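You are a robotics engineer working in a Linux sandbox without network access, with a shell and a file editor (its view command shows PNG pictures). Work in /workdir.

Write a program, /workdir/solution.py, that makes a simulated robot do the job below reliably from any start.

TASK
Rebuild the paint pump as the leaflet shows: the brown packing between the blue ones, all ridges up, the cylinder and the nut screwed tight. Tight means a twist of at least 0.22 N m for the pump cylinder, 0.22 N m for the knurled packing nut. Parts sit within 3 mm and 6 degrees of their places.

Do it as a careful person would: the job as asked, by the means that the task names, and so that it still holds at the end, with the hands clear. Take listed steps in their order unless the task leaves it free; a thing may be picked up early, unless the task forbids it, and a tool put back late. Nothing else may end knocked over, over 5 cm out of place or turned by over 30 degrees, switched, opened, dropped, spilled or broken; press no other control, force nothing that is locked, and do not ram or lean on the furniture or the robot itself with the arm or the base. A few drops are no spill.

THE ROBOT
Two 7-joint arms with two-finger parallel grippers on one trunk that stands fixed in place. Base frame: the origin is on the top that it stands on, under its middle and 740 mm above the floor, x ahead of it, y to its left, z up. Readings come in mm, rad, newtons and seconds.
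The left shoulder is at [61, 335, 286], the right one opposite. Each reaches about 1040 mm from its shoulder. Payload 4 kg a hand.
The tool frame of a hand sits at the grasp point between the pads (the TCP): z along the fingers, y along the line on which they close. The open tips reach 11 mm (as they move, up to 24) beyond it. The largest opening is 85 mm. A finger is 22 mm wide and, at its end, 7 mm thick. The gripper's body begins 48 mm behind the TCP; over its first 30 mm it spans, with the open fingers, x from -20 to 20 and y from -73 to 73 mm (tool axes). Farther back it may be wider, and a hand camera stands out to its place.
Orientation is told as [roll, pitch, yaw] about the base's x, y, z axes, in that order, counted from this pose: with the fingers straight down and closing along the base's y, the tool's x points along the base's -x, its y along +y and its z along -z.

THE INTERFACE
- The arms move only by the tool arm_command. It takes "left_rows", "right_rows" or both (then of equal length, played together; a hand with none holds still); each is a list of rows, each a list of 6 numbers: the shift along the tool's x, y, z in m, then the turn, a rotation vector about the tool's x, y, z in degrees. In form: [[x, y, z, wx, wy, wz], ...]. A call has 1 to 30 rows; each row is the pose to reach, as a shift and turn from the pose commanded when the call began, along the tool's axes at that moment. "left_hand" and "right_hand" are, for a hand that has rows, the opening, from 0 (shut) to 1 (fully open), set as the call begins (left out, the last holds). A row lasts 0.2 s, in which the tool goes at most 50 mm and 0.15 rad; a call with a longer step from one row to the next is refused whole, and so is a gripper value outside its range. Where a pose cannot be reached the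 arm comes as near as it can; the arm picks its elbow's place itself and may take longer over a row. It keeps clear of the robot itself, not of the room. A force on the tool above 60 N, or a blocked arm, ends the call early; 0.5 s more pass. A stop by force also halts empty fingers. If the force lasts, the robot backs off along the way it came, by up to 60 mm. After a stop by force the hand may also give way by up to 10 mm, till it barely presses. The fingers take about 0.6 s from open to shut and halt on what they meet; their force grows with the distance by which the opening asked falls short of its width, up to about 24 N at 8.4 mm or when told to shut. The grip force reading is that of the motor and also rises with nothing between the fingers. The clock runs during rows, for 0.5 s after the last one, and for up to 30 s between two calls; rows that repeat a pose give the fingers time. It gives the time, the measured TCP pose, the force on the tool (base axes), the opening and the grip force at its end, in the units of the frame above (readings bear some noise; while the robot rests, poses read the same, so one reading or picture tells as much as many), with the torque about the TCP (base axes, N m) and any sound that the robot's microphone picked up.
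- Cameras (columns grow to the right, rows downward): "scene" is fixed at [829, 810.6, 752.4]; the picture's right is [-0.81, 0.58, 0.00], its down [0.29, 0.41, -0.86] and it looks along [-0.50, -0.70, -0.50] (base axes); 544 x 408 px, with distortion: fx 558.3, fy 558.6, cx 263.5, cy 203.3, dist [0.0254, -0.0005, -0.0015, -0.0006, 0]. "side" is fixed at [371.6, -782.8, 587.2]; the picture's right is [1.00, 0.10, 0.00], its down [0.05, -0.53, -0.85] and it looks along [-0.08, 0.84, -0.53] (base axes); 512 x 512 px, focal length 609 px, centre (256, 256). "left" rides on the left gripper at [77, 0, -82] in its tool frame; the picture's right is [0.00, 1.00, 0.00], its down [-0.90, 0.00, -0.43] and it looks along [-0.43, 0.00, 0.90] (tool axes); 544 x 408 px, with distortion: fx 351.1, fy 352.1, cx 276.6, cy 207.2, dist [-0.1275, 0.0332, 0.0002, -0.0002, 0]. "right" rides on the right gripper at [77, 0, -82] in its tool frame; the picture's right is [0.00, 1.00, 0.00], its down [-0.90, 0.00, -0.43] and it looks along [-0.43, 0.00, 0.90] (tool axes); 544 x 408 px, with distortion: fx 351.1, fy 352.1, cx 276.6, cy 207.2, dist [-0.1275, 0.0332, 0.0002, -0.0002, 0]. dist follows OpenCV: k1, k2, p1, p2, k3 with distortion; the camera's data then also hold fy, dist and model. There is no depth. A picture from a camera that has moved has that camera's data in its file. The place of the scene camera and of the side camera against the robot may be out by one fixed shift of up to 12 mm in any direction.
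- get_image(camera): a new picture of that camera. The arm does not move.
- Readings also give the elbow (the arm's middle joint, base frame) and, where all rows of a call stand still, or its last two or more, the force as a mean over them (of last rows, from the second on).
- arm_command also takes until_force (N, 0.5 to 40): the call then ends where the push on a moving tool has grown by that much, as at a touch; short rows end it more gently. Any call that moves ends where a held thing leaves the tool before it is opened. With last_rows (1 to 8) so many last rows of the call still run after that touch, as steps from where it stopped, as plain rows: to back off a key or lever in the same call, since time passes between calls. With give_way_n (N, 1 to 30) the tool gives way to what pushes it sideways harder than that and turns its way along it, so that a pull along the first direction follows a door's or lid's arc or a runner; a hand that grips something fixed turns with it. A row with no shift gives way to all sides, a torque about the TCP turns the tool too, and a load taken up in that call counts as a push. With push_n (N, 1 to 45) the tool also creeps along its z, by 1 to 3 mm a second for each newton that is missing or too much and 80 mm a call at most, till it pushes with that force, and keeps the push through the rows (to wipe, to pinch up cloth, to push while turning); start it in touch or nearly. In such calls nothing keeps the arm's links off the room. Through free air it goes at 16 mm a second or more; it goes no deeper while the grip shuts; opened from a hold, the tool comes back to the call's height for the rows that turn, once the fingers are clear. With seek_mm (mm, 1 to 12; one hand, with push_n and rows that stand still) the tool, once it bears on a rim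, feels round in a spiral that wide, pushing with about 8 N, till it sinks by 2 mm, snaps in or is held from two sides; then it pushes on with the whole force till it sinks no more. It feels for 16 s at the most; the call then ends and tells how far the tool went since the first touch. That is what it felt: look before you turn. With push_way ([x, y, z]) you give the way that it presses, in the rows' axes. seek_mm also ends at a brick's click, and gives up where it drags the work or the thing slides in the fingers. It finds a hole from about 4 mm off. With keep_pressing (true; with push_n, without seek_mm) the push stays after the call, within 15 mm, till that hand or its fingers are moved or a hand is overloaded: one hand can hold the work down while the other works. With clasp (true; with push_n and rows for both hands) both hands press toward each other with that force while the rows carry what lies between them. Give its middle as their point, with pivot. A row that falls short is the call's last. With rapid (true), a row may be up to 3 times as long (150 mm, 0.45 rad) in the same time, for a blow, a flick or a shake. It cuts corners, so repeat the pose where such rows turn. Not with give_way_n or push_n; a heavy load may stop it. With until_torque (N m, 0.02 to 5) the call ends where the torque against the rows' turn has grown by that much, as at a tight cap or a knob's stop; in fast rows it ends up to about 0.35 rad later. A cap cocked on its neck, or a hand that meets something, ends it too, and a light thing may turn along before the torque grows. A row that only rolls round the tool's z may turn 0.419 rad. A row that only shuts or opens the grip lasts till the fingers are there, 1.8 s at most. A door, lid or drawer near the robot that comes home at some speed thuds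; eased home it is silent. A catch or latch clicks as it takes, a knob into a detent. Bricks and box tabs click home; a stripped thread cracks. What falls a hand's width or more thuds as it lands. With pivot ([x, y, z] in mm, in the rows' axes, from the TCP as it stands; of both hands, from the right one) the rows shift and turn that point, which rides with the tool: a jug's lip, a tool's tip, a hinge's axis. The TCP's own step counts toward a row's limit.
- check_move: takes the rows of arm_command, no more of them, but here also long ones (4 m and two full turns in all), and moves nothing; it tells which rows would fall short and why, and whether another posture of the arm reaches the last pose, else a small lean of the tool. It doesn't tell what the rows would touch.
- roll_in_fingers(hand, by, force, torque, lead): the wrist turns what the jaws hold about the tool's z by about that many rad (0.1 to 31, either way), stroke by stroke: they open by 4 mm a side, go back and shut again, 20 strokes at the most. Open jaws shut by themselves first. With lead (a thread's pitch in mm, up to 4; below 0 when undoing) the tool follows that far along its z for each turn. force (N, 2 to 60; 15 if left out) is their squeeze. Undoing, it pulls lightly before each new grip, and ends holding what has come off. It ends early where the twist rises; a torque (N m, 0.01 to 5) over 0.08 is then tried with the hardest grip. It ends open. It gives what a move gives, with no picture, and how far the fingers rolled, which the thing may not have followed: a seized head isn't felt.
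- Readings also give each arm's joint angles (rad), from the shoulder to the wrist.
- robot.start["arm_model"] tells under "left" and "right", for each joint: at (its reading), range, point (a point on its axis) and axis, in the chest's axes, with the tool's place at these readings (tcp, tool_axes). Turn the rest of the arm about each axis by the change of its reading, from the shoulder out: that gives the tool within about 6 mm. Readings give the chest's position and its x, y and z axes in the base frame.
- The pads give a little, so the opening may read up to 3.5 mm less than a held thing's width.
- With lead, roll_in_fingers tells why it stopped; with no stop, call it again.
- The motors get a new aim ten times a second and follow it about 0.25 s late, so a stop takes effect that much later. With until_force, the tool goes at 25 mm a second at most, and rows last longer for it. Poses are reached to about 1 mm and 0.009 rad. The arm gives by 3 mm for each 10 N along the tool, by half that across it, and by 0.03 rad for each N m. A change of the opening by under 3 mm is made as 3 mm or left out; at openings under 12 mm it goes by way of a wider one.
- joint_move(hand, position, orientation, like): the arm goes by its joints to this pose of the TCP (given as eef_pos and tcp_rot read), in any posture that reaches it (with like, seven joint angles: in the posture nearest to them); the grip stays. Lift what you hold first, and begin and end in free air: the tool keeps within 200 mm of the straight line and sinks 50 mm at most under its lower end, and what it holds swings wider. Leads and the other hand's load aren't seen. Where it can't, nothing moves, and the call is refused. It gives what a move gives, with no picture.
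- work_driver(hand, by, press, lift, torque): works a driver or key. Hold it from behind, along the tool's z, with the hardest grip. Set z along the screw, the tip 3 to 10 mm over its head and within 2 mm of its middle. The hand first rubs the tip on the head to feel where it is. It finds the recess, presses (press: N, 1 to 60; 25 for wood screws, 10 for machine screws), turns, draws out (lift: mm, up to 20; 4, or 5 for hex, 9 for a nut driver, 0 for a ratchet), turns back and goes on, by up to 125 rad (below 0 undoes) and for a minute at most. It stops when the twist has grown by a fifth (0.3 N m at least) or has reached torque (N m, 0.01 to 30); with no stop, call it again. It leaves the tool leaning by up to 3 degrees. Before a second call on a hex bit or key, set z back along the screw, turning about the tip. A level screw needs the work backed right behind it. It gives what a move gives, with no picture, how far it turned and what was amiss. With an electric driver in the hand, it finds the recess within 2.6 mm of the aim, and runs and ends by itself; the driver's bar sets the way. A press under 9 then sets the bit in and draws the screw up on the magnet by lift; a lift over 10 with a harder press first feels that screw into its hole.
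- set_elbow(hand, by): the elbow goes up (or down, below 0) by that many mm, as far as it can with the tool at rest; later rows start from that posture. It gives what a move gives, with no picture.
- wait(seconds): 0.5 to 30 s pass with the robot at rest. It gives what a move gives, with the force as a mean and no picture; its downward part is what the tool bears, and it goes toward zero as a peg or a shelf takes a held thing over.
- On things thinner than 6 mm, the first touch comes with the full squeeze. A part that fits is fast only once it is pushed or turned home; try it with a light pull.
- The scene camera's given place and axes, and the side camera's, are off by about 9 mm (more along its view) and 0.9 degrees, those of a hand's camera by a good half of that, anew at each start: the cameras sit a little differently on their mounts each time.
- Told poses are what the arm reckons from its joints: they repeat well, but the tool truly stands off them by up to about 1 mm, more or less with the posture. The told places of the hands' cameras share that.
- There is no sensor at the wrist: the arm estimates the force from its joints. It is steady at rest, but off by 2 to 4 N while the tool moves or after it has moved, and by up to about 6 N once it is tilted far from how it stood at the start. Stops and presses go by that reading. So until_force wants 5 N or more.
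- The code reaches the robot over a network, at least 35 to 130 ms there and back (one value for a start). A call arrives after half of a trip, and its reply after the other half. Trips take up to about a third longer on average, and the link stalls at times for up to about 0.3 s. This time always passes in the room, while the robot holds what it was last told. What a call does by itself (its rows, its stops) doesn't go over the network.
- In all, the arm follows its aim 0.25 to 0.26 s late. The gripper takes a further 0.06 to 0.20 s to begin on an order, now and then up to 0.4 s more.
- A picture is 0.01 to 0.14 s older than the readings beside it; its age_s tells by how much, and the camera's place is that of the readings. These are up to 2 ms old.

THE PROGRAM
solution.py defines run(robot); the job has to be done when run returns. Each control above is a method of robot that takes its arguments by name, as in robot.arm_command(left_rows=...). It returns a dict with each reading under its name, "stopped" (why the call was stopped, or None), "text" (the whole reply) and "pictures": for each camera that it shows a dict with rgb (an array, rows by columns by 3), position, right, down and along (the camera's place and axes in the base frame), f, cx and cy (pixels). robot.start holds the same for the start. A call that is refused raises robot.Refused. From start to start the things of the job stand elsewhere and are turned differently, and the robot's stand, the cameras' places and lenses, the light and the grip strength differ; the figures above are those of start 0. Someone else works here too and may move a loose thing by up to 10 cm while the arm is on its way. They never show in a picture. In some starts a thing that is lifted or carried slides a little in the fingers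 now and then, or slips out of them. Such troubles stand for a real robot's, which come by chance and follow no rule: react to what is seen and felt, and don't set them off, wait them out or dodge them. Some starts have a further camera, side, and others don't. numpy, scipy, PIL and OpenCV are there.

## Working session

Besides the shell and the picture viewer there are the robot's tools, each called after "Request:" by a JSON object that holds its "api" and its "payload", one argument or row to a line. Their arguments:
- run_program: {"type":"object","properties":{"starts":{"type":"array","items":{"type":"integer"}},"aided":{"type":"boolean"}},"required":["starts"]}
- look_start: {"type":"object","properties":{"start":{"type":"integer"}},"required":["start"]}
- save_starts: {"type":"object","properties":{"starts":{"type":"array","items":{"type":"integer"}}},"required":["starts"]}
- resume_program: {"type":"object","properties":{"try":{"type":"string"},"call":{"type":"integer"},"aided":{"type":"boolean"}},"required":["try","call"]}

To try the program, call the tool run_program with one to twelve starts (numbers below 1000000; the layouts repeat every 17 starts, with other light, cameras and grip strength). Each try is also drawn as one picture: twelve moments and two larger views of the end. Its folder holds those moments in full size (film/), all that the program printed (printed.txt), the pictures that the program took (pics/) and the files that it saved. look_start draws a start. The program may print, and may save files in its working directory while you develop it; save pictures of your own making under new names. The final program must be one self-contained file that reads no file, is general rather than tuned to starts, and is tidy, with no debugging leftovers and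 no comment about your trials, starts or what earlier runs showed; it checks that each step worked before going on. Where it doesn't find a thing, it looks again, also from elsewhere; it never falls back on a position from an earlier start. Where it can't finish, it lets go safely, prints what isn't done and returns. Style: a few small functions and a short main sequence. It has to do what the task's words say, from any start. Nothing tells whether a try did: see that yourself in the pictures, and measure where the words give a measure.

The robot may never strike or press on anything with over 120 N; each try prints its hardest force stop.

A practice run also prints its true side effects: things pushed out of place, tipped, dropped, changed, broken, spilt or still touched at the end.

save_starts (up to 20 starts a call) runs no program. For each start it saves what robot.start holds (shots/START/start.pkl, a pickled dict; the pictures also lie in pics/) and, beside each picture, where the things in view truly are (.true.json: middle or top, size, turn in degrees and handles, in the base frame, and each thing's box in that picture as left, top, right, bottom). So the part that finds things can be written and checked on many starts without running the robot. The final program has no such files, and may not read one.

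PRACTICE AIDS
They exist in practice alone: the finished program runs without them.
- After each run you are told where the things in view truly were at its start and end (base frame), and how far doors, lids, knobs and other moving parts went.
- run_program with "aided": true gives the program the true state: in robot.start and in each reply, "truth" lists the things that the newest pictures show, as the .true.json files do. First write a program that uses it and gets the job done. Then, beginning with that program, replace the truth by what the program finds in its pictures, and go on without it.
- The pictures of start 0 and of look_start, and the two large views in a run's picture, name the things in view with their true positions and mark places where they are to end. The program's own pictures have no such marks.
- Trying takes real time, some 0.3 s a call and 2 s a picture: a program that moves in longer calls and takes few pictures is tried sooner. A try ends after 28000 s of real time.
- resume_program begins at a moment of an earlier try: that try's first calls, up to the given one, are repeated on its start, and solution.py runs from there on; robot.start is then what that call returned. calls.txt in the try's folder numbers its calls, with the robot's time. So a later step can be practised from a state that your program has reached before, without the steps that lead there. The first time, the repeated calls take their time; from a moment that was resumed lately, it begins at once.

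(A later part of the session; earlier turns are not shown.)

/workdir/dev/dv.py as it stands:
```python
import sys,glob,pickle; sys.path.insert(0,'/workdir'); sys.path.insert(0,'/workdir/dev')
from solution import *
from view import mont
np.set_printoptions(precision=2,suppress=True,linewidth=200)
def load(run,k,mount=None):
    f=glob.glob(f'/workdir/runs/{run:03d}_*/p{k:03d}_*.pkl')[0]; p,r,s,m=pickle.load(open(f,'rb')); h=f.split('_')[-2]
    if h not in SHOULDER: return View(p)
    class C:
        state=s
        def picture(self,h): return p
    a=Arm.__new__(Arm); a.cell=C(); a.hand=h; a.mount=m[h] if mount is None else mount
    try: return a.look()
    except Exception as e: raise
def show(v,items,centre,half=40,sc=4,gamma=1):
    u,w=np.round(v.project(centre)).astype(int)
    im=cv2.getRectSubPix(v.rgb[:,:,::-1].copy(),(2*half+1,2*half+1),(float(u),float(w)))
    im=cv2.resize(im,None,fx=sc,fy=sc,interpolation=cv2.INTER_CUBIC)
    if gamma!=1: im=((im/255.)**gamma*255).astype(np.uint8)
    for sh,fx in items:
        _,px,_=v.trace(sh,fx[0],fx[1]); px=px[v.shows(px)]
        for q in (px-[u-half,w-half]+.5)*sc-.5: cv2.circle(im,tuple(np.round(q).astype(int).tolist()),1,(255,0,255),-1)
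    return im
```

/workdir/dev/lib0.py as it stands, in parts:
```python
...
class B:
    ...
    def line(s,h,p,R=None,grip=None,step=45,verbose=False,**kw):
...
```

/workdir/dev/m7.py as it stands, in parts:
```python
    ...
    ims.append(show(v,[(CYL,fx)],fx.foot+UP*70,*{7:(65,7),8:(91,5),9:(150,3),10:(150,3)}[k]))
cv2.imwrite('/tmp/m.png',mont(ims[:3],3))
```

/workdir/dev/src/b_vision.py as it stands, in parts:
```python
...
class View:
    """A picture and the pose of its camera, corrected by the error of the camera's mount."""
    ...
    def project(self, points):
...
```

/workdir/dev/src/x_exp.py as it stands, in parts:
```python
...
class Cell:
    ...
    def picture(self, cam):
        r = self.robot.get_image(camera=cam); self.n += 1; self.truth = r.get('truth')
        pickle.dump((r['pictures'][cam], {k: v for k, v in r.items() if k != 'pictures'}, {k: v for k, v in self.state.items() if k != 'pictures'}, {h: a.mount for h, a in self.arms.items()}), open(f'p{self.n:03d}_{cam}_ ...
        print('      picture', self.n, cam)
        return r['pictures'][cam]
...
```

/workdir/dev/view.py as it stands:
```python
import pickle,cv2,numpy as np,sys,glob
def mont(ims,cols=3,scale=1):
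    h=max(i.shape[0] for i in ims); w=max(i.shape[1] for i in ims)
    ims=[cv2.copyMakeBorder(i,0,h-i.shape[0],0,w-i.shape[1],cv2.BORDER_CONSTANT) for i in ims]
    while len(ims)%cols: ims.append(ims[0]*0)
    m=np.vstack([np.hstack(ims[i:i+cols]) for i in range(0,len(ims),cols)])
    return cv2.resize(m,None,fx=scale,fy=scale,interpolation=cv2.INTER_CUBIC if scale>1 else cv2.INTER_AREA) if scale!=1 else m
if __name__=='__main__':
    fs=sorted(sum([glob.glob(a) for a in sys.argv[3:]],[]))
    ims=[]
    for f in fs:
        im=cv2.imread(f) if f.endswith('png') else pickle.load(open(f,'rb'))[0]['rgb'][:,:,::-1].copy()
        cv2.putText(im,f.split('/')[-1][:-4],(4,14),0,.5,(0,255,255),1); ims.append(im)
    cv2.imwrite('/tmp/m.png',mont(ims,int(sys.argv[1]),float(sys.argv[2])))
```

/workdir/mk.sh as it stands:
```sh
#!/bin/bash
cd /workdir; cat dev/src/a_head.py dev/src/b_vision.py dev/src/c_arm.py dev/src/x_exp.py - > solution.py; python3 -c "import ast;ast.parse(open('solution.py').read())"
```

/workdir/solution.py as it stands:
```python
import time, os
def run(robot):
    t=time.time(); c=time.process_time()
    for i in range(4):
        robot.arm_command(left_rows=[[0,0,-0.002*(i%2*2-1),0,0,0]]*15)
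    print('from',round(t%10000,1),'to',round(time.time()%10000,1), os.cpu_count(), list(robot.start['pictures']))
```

Request:
{"api": "run_program", "payload": {
  "starts": [0,1,2,6,8,10]
}}

```text
start 0: the program ran to its end; ended at 14 s after 4 calls; force stops 0; side effects: none; picture: runs/023_start0/film.png
truly, at the start (base frame, mm): valve seat middle [306.0, -144.0, 22.0], turned 80.0 degrees; valve ball middle [294.0, -213.0, 26.0], turned 80.0 degrees; ball guide middle [282.0, -282.0, 21.0], turned 80.0 degrees; black seal middle [235.0, -157.0, 21.0], turned 80.0 degrees; piston rod middle [217.0, -245.0, 70.0], turned 80.0 degrees; green gland middle [302.0, 171.0, 22.0], turned 87.0 degrees; blue packing middle [224.0, 45.0, 21.0], turned 87.0 degrees; brown packing middle [298.0, 106.0, 21.0], turned 87.0 degrees; blue packing middle [228.0, 110.0, 21.0], turned 87.0 degrees; brass gland middle [232.0, 174.0, 23.0], turned 87.0 degrees; pump cylinder middle [-21.0, -145.0, 52.0], turned 69.0 degrees; knurled packing nut middle [48.0, 109.0, 13.0], turned 65.0 degrees; packing board middle [263.0, 108.0, 11.0], turned 87.0 degrees; valve parts board middle [260.0, -207.0, 15.0], turned 80.0 degrees
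truly, at the end (base frame, mm): valve seat middle [306.0, -144.0, 22.0], turned 80.0 degrees; valve ball middle [294.0, -213.0, 26.0], turned 80.0 degrees; ball guide middle [282.0, -282.0, 21.0], turned 80.0 degrees; black seal middle [235.0, -157.0, 21.0], turned 80.0 degrees; piston rod middle [217.0, -245.0, 70.0], turned 80.0 degrees; green gland middle [302.0, 171.0, 22.0], turned 87.0 degrees; blue packing middle [224.0, 45.0, 21.0], turned 87.0 degrees; brown packing middle [298.0, 106.0, 21.0], turned 87.0 degrees; blue packing middle [228.0, 110.0, 21.0], turned 87.0 degrees; brass gland middle [232.0, 174.0, 23.0], turned 87.0 degrees; pump cylinder middle [-21.0, -145.0, 52.0], turned 69.0 degrees; knurled packing nut middle [48.0, 109.0, 13.0], turned 65.0 degrees; packing board middle [263.0, 108.0, 11.0], turned 87.0 degrees; valve parts board middle [260.0, -207.0, 15.0], turned 80.0 degrees
from 2347.5 to 2363.8 2 ['scene', 'right', 'left', 'side']

start 1: the program ran to its end; ended at 14 s after 4 calls; force stops 0; side effects: none; picture: runs/023_start1/film.png
truly, at the start (base frame, mm): valve seat middle [263.0, -135.0, 22.0], turned 97.0 degrees; valve ball middle [272.0, -205.0, 26.0], turned 97.0 degrees; ball guide middle [280.0, -274.0, 21.0], turned 97.0 degrees; black seal middle [199.0, -168.0, 21.0], turned 97.0 degrees; piston rod middle [208.0, -258.0, 70.0], turned 97.0 degrees; green gland middle [256.0, 266.0, 22.0], turned 95.0 degrees; blue packing middle [197.0, 131.0, 21.0], turned 95.0 degrees; brown packing middle [262.0, 201.0, 21.0], turned 95.0 degrees; blue packing middle [192.0, 195.0, 21.0], turned 95.0 degrees; brass gland middle [186.0, 260.0, 23.0], turned 95.0 degrees; pump cylinder middle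 [36.0, -210.0, 52.0], turned 58.0 degrees; knurled packing nut middle [8.0, 90.0, 13.0], turned 88.0 degrees; packing board middle [227.0, 198.0, 11.0], turned 95.0 degrees; valve parts board middle [237.0, -209.0, 15.0], turned 97.0 degrees
truly, at the end (base frame, mm): valve seat middle [263.0, -135.0, 22.0], turned 97.0 degrees; valve ball middle [272.0, -205.0, 26.0], turned 97.0 degrees; ball guide middle [280.0, -274.0, 21.0], turned 97.0 degrees; black seal middle [199.0, -168.0, 21.0], turned 97.0 degrees; piston rod middle [208.0, -258.0, 70.0], turned 97.0 degrees; green gland middle [256.0, 266.0, 22.0], turned 95.0 degrees; blue packing middle [197.0, 131.0, 21.0], turned 95.0 degrees; brown packing middle [262.0, 201.0, 21.0], turned 95.0 degrees; blue packing middle [192.0, 195.0, 21.0], turned 95.0 degrees; brass gland middle [186.0, 260.0, 23.0], turned 95.0 degrees; pump cylinder middle [36.0, -210.0, 52.0], turned 58.0 degrees; knurled packing nut middle [8.0, 90.0, 13.0], turned 88.0 degrees; packing board middle [227.0, 198.0, 11.0], turned 95.0 degrees; valve parts board middle [237.0, -209.0, 15.0], turned 97.0 degrees
from 2314.1 to 2333.2 2 ['scene', 'right', 'left', 'side']

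start 2: the program ran to its end; ended at 14 s after 4 calls; force stops 0; side effects: none; picture: runs/023_start2/film.png
truly, at the start (base frame, mm): valve seat middle [288.0, -166.0, 22.0], turned 83.0 degrees; valve ball middle [280.0, -235.0, 26.0], turned 83.0 degrees; ball guide middle [271.0, -305.0, 21.0], turned 83.0 degrees; black seal middle [218.0, -182.0, 21.0], turned 83.0 degrees; piston rod middle [205.0, -271.0, 70.0], turned 83.0 degrees; green gland middle [244.0, 249.0, 22.0], turned 97.0 degrees; blue packing middle [190.0, 111.0, 21.0], turned 97.0 degrees; brown packing middle [252.0, 184.0, 21.0], turned 97.0 degrees; blue packing middle [182.0, 176.0, 21.0], turned 97.0 degrees; brass gland middle [175.0, 241.0, 23.0], turned 97.0 degrees; pump cylinder middle [4.0, -193.0, 52.0], turned 55.0 degrees; knurled packing nut middle [50.0, 88.0, 13.0], turned 81.0 degrees; packing board middle [217.0, 180.0, 11.0], turned 97.0 degrees; valve parts board middle [245.0, -231.0, 15.0], turned 83.0 degrees
truly, at the end (base frame, mm): valve seat middle [288.0, -166.0, 22.0], turned 83.0 degrees; valve ball middle [280.0, -235.0, 26.0], turned 83.0 degrees; ball guide middle [271.0, -305.0, 21.0], turned 83.0 degrees; black seal middle [218.0, -182.0, 21.0], turned 83.0 degrees; piston rod middle [205.0, -271.0, 70.0], turned 83.0 degrees; green gland middle [244.0, 249.0, 22.0], turned 97.0 degrees; blue packing middle [190.0, 111.0, 21.0], turned 97.0 degrees; brown packing middle [252.0, 184.0, 21.0], turned 97.0 degrees; blue packing middle [182.0, 176.0, 21.0], turned 97.0 degrees; brass gland middle [175.0, 241.0, 23.0], turned 97.0 degrees; pump cylinder middle [4.0, -193.0, 52.0], turned 55.0 degrees; knurled packing nut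 middle [50.0, 88.0, 13.0], turned 81.0 degrees; packing board middle [217.0, 180.0, 11.0], turned 97.0 degrees; valve parts board middle [245.0, -231.0, 15.0], turned 83.0 degrees
from 2345.5 to 2358.8 2 ['scene', 'right', 'left', 'side']

start 6: the program ran to its end; ended at 14 s after 4 calls; force stops 0; side effects: none; picture: runs/023_start6/film.png
truly, at the start (base frame, mm): valve seat middle [274.0, -124.0, 22.0], turned 88.0 degrees; valve ball middle [271.0, -194.0, 26.0], turned 88.0 degrees; ball guide middle [268.0, -264.0, 21.0], turned 88.0 degrees; black seal middle [205.0, -146.0, 21.0], turned 88.0 degrees; piston rod middle [200.0, -236.0, 70.0], turned 88.0 degrees; green gland middle [258.0, 327.0, 22.0], turned 78.0 degrees; blue packing middle [162.0, 214.0, 21.0], turned 78.0 degrees; brown packing middle [244.0, 263.0, 21.0], turned 78.0 degrees; blue packing middle [175.0, 278.0, 21.0], turned 78.0 degrees; brass gland middle [189.0, 341.0, 23.0], turned 78.0 degrees; pump cylinder middle [69.0, -188.0, 52.0], turned 105.0 degrees; knurled packing nut middle [6.0, 101.0, 13.0], turned 94.0 degrees; valve parts board middle [236.0, -193.0, 15.0], turned 88.0 degrees; packing board middle [210.0, 271.0, 11.0], turned 78.0 degrees
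truly, at the end (base frame, mm): valve seat middle [274.0, -124.0, 22.0], turned 88.0 degrees; valve ball middle [271.0, -194.0, 26.0], turned 88.0 degrees; ball guide middle [268.0, -264.0, 21.0], turned 88.0 degrees; black seal middle [205.0, -146.0, 21.0], turned 88.0 degrees; piston rod middle [200.0, -236.0, 70.0], turned 88.0 degrees; green gland middle [258.0, 327.0, 22.0], turned 78.0 degrees; blue packing middle [162.0, 214.0, 21.0], turned 78.0 degrees; brown packing middle [244.0, 263.0, 21.0], turned 78.0 degrees; blue packing middle [175.0, 278.0, 21.0], turned 78.0 degrees; brass gland middle [189.0, 341.0, 23.0], turned 78.0 degrees; pump cylinder middle [69.0, -188.0, 52.0], turned 105.0 degrees; knurled packing nut middle [6.0, 101.0, 13.0], turned 94.0 degrees; valve parts board middle [236.0, -193.0, 15.0], turned 88.0 degrees; packing board middle [210.0, 271.0, 11.0], turned 78.0 degrees
from 2314.3 to 2332.6 2 ['scene', 'right', 'left', 'side']

start 8: the program ran to its end; ended at 14 s after 4 calls; force stops 0; side effects: none; picture: runs/023_start8/film.png
truly, at the start (base frame, mm): valve seat middle [244.0, -208.0, 22.0], turned 93.0 degrees; valve ball middle [248.0, -278.0, 26.0], turned 93.0 degrees; ball guide middle [252.0, -348.0, 21.0], turned 93.0 degrees; black seal middle [178.0, -237.0, 21.0], turned 93.0 degrees; piston rod middle [181.0, -327.0, 70.0], turned 93.0 degrees; green gland middle [254.0, 257.0, 22.0], turned 93.0 degrees; blue packing middle [192.0, 124.0, 21.0], turned 93.0 degrees; brown packing middle [258.0, 193.0, 21.0], turned 93.0 degrees; blue packing middle [188.0, 189.0, 21.0], turned 93.0 degrees; brass gland middle [184.0, 254.0, 23.0], turned 93.0 degrees; pump cylinder middle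 [-8.0, -189.0, 52.0], turned 100.0 degrees; knurled packing nut middle [89.0, 56.0, 13.0], turned 72.0 degrees; packing board middle [223.0, 191.0, 11.0], turned 93.0 degrees; valve parts board middle [213.0, -280.0, 15.0], turned 93.0 degrees
truly, at the end (base frame, mm): valve seat middle [244.0, -208.0, 22.0], turned 93.0 degrees; valve ball middle [248.0, -278.0, 26.0], turned 93.0 degrees; ball guide middle [252.0, -348.0, 21.0], turned 93.0 degrees; black seal middle [178.0, -237.0, 21.0], turned 93.0 degrees; piston rod middle [181.0, -327.0, 70.0], turned 93.0 degrees; green gland middle [254.0, 257.0, 22.0], turned 93.0 degrees; blue packing middle [192.0, 124.0, 21.0], turned 93.0 degrees; brown packing middle [258.0, 193.0, 21.0], turned 93.0 degrees; blue packing middle [188.0, 189.0, 21.0], turned 93.0 degrees; brass gland middle [184.0, 254.0, 23.0], turned 93.0 degrees; pump cylinder middle [-8.0, -189.0, 52.0], turned 100.0 degrees; knurled packing nut middle [89.0, 56.0, 13.0], turned 72.0 degrees; packing board middle [223.0, 191.0, 11.0], turned 93.0 degrees; valve parts board middle [213.0, -280.0, 15.0], turned 93.0 degrees
from 2311.2 to 2330.9 2 ['scene', 'right', 'left', 'side']

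start 10: the program ran to its end; ended at 14 s after 4 calls; force stops 0; side effects: none; picture: runs/023_start10/film.png
truly, at the start (base frame, mm): valve seat middle [236.0, -225.0, 22.0], turned 100.0 degrees; valve ball middle [248.0, -294.0, 26.0], turned 100.0 degrees; ball guide middle [261.0, -363.0, 21.0], turned 100.0 degrees; black seal middle [173.0, -262.0, 21.0], turned 100.0 degrees; piston rod middle [187.0, -351.0, 70.0], turned 100.0 degrees; green gland middle [233.0, 189.0, 22.0], turned 91.0 degrees; blue packing middle [166.0, 57.0, 21.0], turned 91.0 degrees; brown packing middle [234.0, 124.0, 21.0], turned 91.0 degrees; blue packing middle [164.0, 122.0, 21.0], turned 91.0 degrees; brass gland middle [163.0, 187.0, 23.0], turned 91.0 degrees; pump cylinder middle [-10.0, -188.0, 52.0], turned 115.0 degrees; knurled packing nut middle [84.0, 42.0, 13.0], turned 94.0 degrees; valve parts board middle [214.0, -300.0, 15.0], turned 100.0 degrees
truly, at the end (base frame, mm): valve seat middle [236.0, -225.0, 22.0], turned 100.0 degrees; valve ball middle [248.0, -294.0, 26.0], turned 100.0 degrees; ball guide middle [261.0, -363.0, 21.0], turned 100.0 degrees; black seal middle [173.0, -262.0, 21.0], turned 100.0 degrees; piston rod middle [187.0, -351.0, 70.0], turned 100.0 degrees; green gland middle [233.0, 189.0, 22.0], turned 91.0 degrees; blue packing middle [166.0, 57.0, 21.0], turned 91.0 degrees; brown packing middle [234.0, 124.0, 21.0], turned 91.0 degrees; blue packing middle [164.0, 122.0, 21.0], turned 91.0 degrees; brass gland middle [163.0, 187.0, 23.0], turned 91.0 degrees; pump cylinder middle [-10.0, -188.0, 52.0], turned 115.0 degrees; knurled packing nut middle [84.0, 42.0, 13.0], turned 94.0 degrees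; valve parts board middle [214.0, -300.0, 15.0], turned 100.0 degrees
from 2314.0 to 2334.4 2 ['scene', 'right', 'left', 'side']
```

```bash
cd /workdir && cat > dev/lay.py <<'E'
import json,glob,pickle,numpy as np
def truth(s):
    d={}
    for f in sorted(glob.glob(f'/workdir/shots/{s}/pics/*.true.json')):
        for t in json.load(open(f))['things']:
            n=t['name']
            if n=='blue packing':
                n='blue1' if 'blue1' not in d or d['blue1']['centre']==t['centre'] else 'blue2'
            d[n]=t
    return d
def start(s): return pickle.load(open(f'/workdir/shots/{s}/start.pkl','rb'))
if __name__=='__main__':
    for s in range(17):
        d=truth(s); st=start(s)
        f=lambda n:'%s(%d,%d,%d°)'%(n.split()[-1][:4] if n!='packing board' else 'pb',*d[n]['centre'][:2],d[n]['yaw']) if n in d else n[:4]+'?'
        print(s,*[f(n) for n in('valve parts board','packing board','pump cylinder','knurled packing nut','leaflet')],'L',np.round(st['left_eef_pos']).astype(int),'R',np.round(st['right_eef_pos']).astype(int),'cam',np.round(st['pictures']['scene']['position']).astype(int))
E
python3 dev/lay.py; python3 - <<'E'
import sys; sys.path.insert(0,'/workdir/dev')
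from lay import *; from view import mont; import cv2
ims=[]
for s in range(17):
    im=start(s)['pictures']['scene']['rgb'][:,:,::-1].copy(); cv2.putText(im,str(s),(5,25),0,.9,(0,255,255),2); ims.append(im)
cv2.imwrite('/tmp/m.png',mont(ims,5,.72))
E
```

```text
0 boar(260,-207,80°) pb(263,108,87°) cyli(-21,-145,69°) nut(48,109,65°) leaf? L [449 102 263] R [ 456 -296  309] cam [829 811 752]
1 boar(237,-209,97°) pb(227,198,95°) cyli(36,-210,58°) nut(8,90,88°) leaf? L [397 233 298] R [ 446 -114  290] cam [ 406 -528  779]
2 boar(245,-231,83°) pb(217,180,97°) cyli(4,-193,55°) nut(50,88,81°) leaf? L [424 176 296] R [ 501 -212  300] cam [396 627 669]
3 valv? pb(382,-536,-38°) cyli(313,-151,-28°) nut(518,-347,-62°) leaf(427,-31,-50°) L [364 258 244] R [ 381 -577  364] cam [-318   14  821]
4 valv? pb(374,-508,-44°) cyli(269,-99,-52°) nut(450,-383,-76°) leaf(538,-208,-50°) L [363 258 267] R [ 449 -503  267] cam [  515 -1000   657]
5 valv? pb(374,-530,-35°) cyli(340,-180,-79°) nut(445,-286,-16°) leaf(530,-81,-32°) L [364 258 245] R [ 442 -565  342] cam [  693 -1279   888]
6 boar(236,-193,88°) pb(210,271,78°) cyli(69,-188,105°) nut(6,101,94°) leaf? L [411 408 356] R [372 -54 336] cam [ 686 -411  721]
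7 valv? pb(334,-525,-59°) cyli(336,-177,-7°) nut(414,-402,-44°) leaf(588,-171,-37°) L [364 257 244] R [ 459 -494  322] cam [ 909 -569  846]
8 boar(213,-280,93°) pb(223,191,93°) cyli(-8,-189,100°) nut(89,56,72°) leaf? L [368  76 333] R [ 496 -364  262] cam [868 740 837]
9 valv? pb(374,-589,-33°) cyli(357,-169,-38°) nut(452,-429,-18°) leaf(549,-120,-41°) L [364 258 292] R [ 434 -453  292] cam [-435 -157  796]
10 boar(214,-300,100°) pack? cyli(-10,-188,115°) nut(84,42,94°) leaf? L [458  44 367] R [ 359 -287  351] cam [ 526  645 1017]
11 valv? pb(369,-541,-58°) cyli(292,-121,-58°) nut(466,-418,-34°) leaf(491,-99,-42°) L [364 258 244] R [ 340 -490  360] cam [  405 -1075   648]
12 boar(200,-273,92°) pb(233,139,117°) cyli(-2,-120,97°) nut(62,95,116°) leaf? L [457  52 367] R [ 469 -275  296] cam [586 530 610]
13 boar(214,-145,126°) pack? cyli(-26,-148,120°) nut(58,213,82°) leaf? L [449 538 316] R [376   5 344] cam [ 710 -243  806]
14 boar(238,-222,99°) pb(235,207,109°) cyli(48,-162,107°) nut(-30,120,69°) leaf? L [394 237 302] R [ 500 -212  275] cam [-118 -380  917]
15 boar(214,-313,91°) pb(261,111,89°) cyli(17,-172,78°) nut(88,114,71°) leaf? L [460 -14 367] R [ 514 -390  311] cam [-172  368  879]
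16 boar(217,-335,107°) pack? cyli(-23,-207,88°) nut(-2,122,91°) leaf? L [540  62 285] R [ 450 -418  267] cam [556 464 726]
```

View /tmp/m.png

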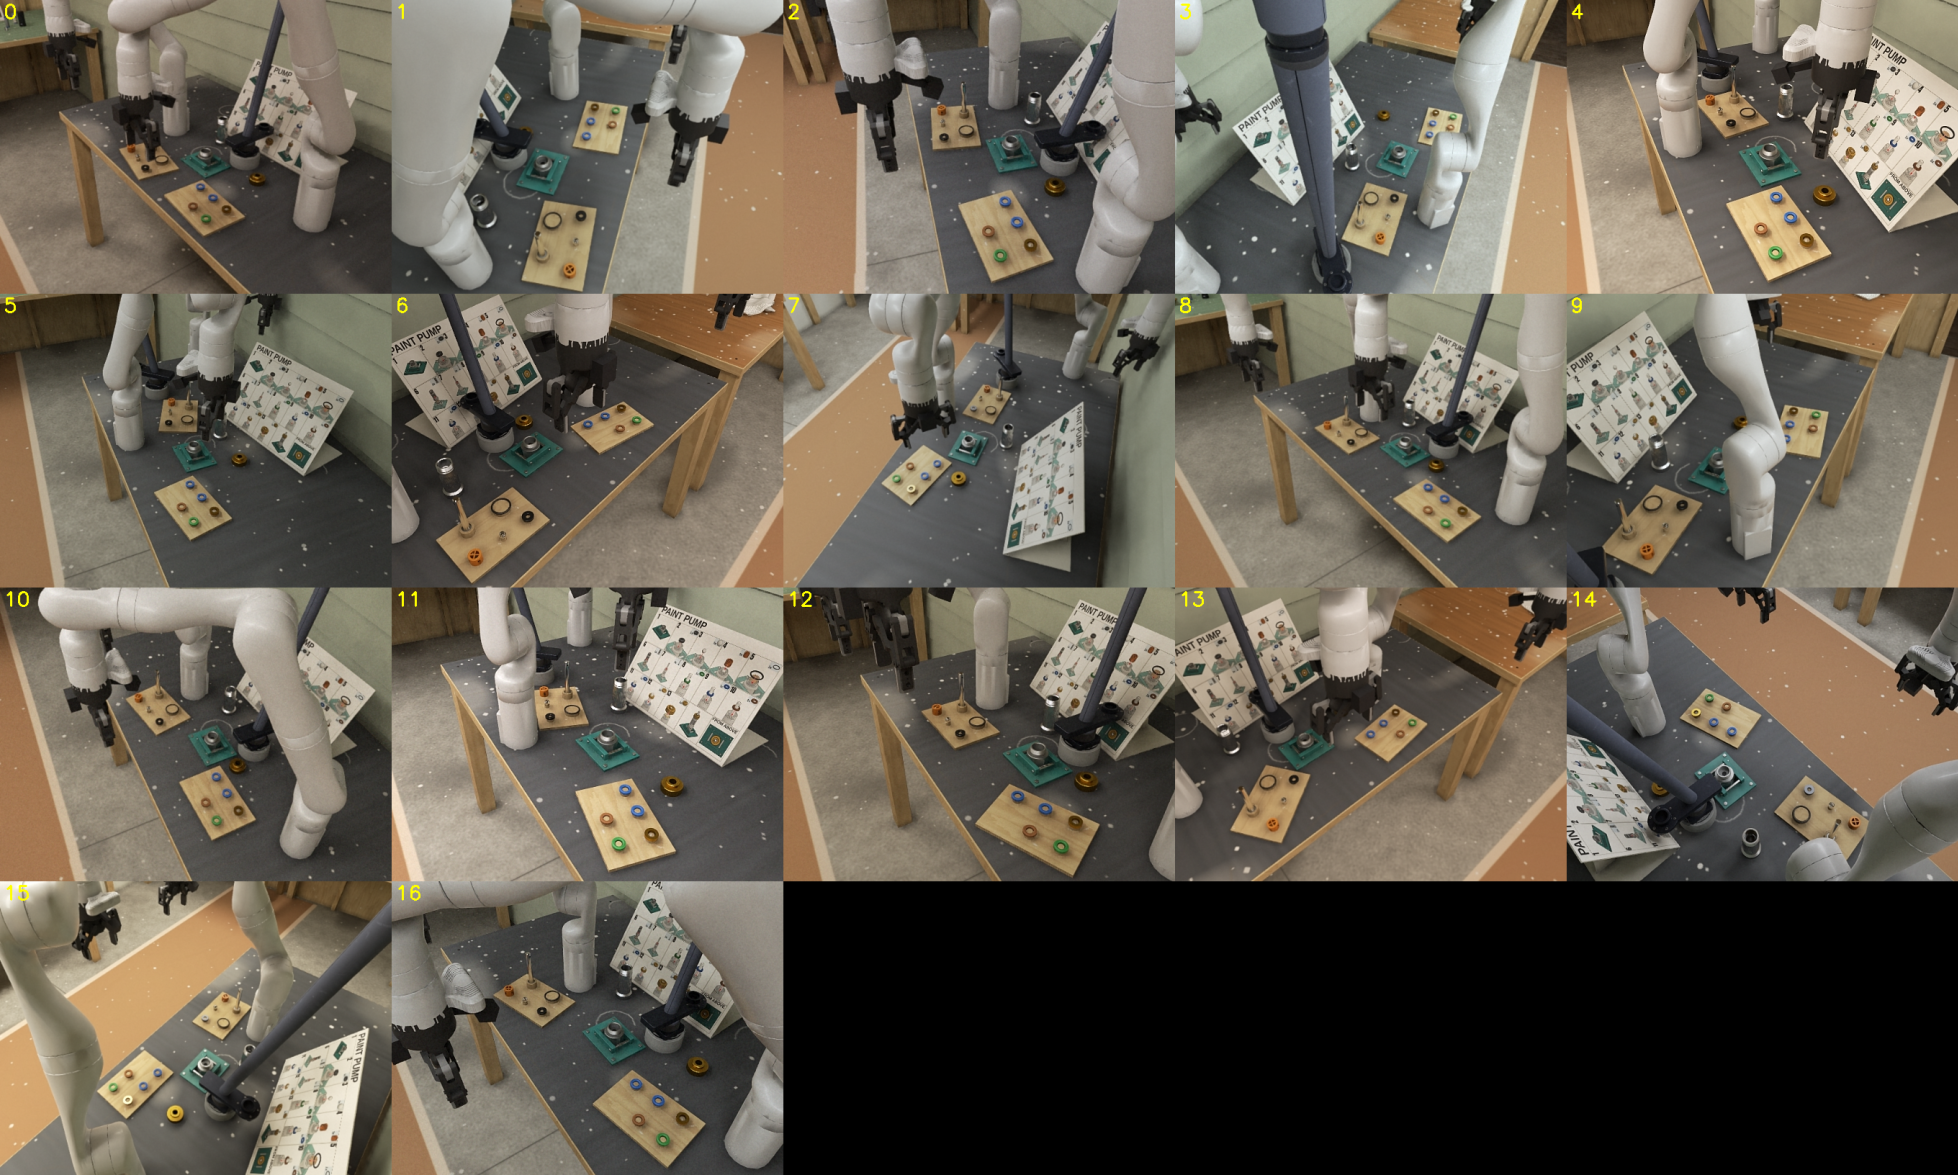

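```bash
cd /workdir && cat dev/src/a_head.py dev/src/b_vision.py > /tmp/vis.py && python3 - <<'E'
import sys; sys.path.insert(0,'/workdir/dev'); sys.path.insert(0,'/tmp')
from lay import *; from view import mont; import cv2
from vis import *
ims=[]
for s in [3,4,5,7,9,11,0,2,6,12,13,16]:
    st=start(s)
    xs=np.arange(900,-500,-3.);ys=np.arange(600,-800,-3.)
    P=np.stack([*np.meshgrid(xs,ys,indexing='ij'),np.zeros((len(xs),len(ys)))],-1)
    acc=[]
    for cam in('scene','side'):
        v=View(st['pictures'][cam]); px=v.project(P).astype(np.float32)
        im=cv2.remap(v.rgb[:,:,::-1].copy(),px[...,0],px[...,1],cv2.INTER_LINEAR,borderValue=(255,255,255)); acc.append(im)
    im=np.where((acc[0]==255).all(2,keepdims=True),acc[1],acc[0]); im=((im/255.)**.7*255).astype(np.uint8).copy()
    for g in range(-800,1000,200):
        cv2.line(im,(0,int((900-g)/3)),(999,int((900-g)/3)),(255,0,255) if g==0 else (255,200,0),1); cv2.line(im,(int((600-g)/3),0),(int((600-g)/3),999),(255,0,255) if g==0 else (255,200,0),1)
    cv2.putText(im,str(s),(5,25),0,.9,(0,0,255),2); ims.append(im)
cv2.imwrite('/tmp/m.png',mont(ims,4,1))
E
```

```text
(no output)
```

View /tmp/m.png

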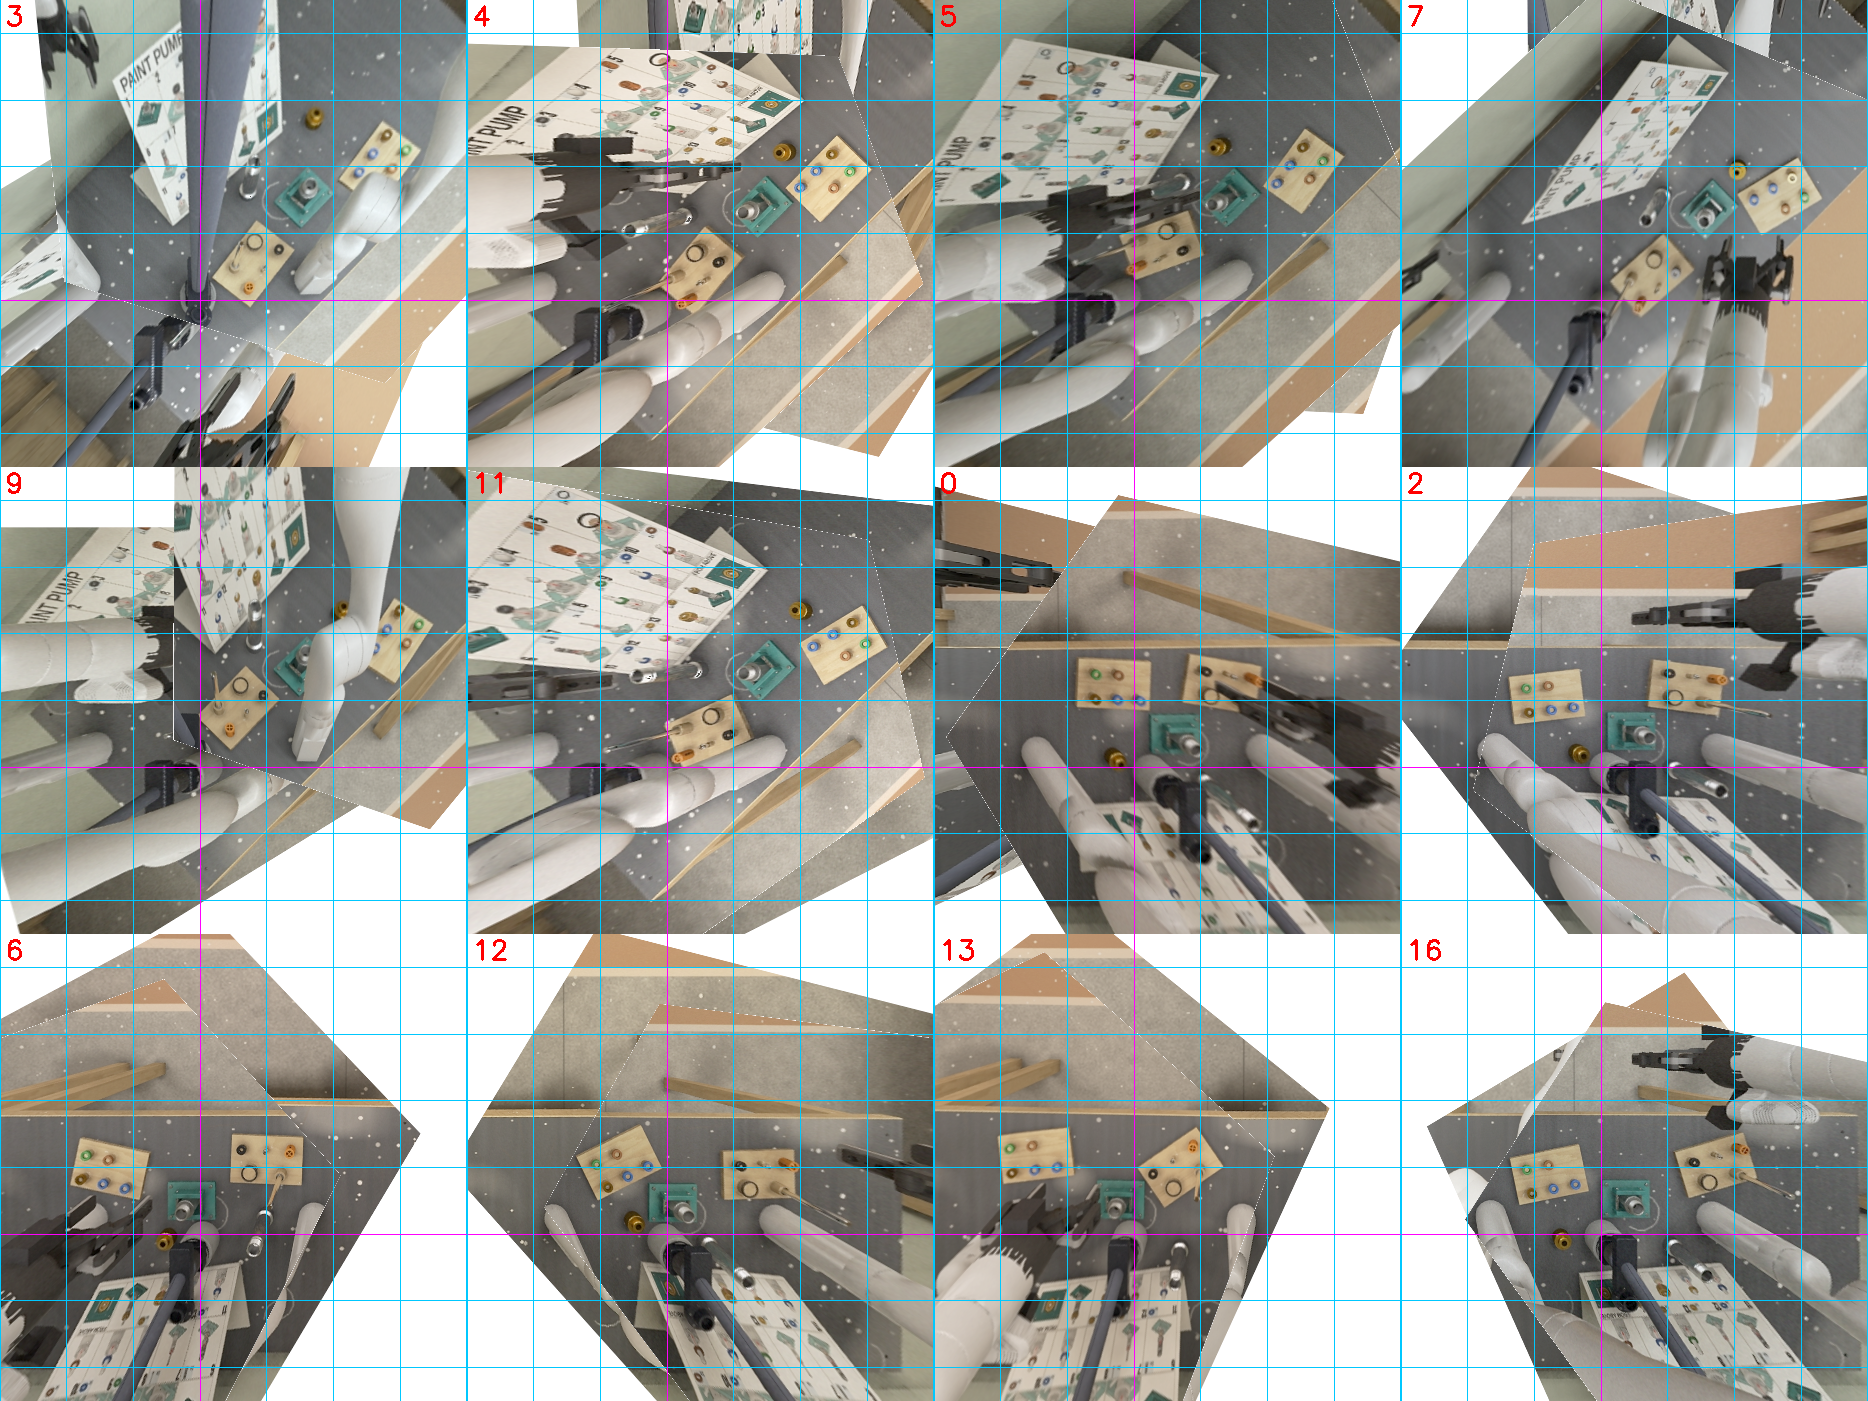

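```bash
cd /workdir && ./mk.sh </dev/null && python3 - <<'E'
import sys; sys.path.insert(0,'/workdir/dev')
from dv import *
ims=[]
for run,k in((20,2),(20,3),(19,3),(19,7),(21,3),(21,1)):
    v=load(run,k); print(v.eye)
    xs=np.arange(130,-150,-.5);ys=np.arange(110,-110,-.5)
    P=np.stack([*np.meshgrid(xs,ys,indexing='ij'),95+np.zeros((len(xs),len(ys)))],-1)
    px=v.project(P).astype(np.float32)
    im=cv2.remap(v.rgb[:,:,::-1].copy(),px[...,0],px[...,1],cv2.INTER_LINEAR,borderValue=(255,255,255)); im=((im/255.)**.55*255).astype(np.uint8).copy()
    for g in range(-140,140,20):
        cv2.line(im,(0,int((130-g)*2)),(999,int((130-g)*2)),(255,0,255) if g==0 else (255,200,0),1); cv2.line(im,(int((110-g)*2),0),(int((110-g)*2),999),(255,0,255) if g==0 else (255,200,0),1)
    ims.append(im)
cv2.imwrite('/tmp/m.png',mont(ims,3,1))
E
```

```text
[122.84 106.76 336.56]
[ 183.86 -101.33  345.57]
[ 184.54 -100.45  335.54]
[123.3 105.8 205.8]
[178.41 -26.03 342.02]
[110.76 152.19 151.89]
```

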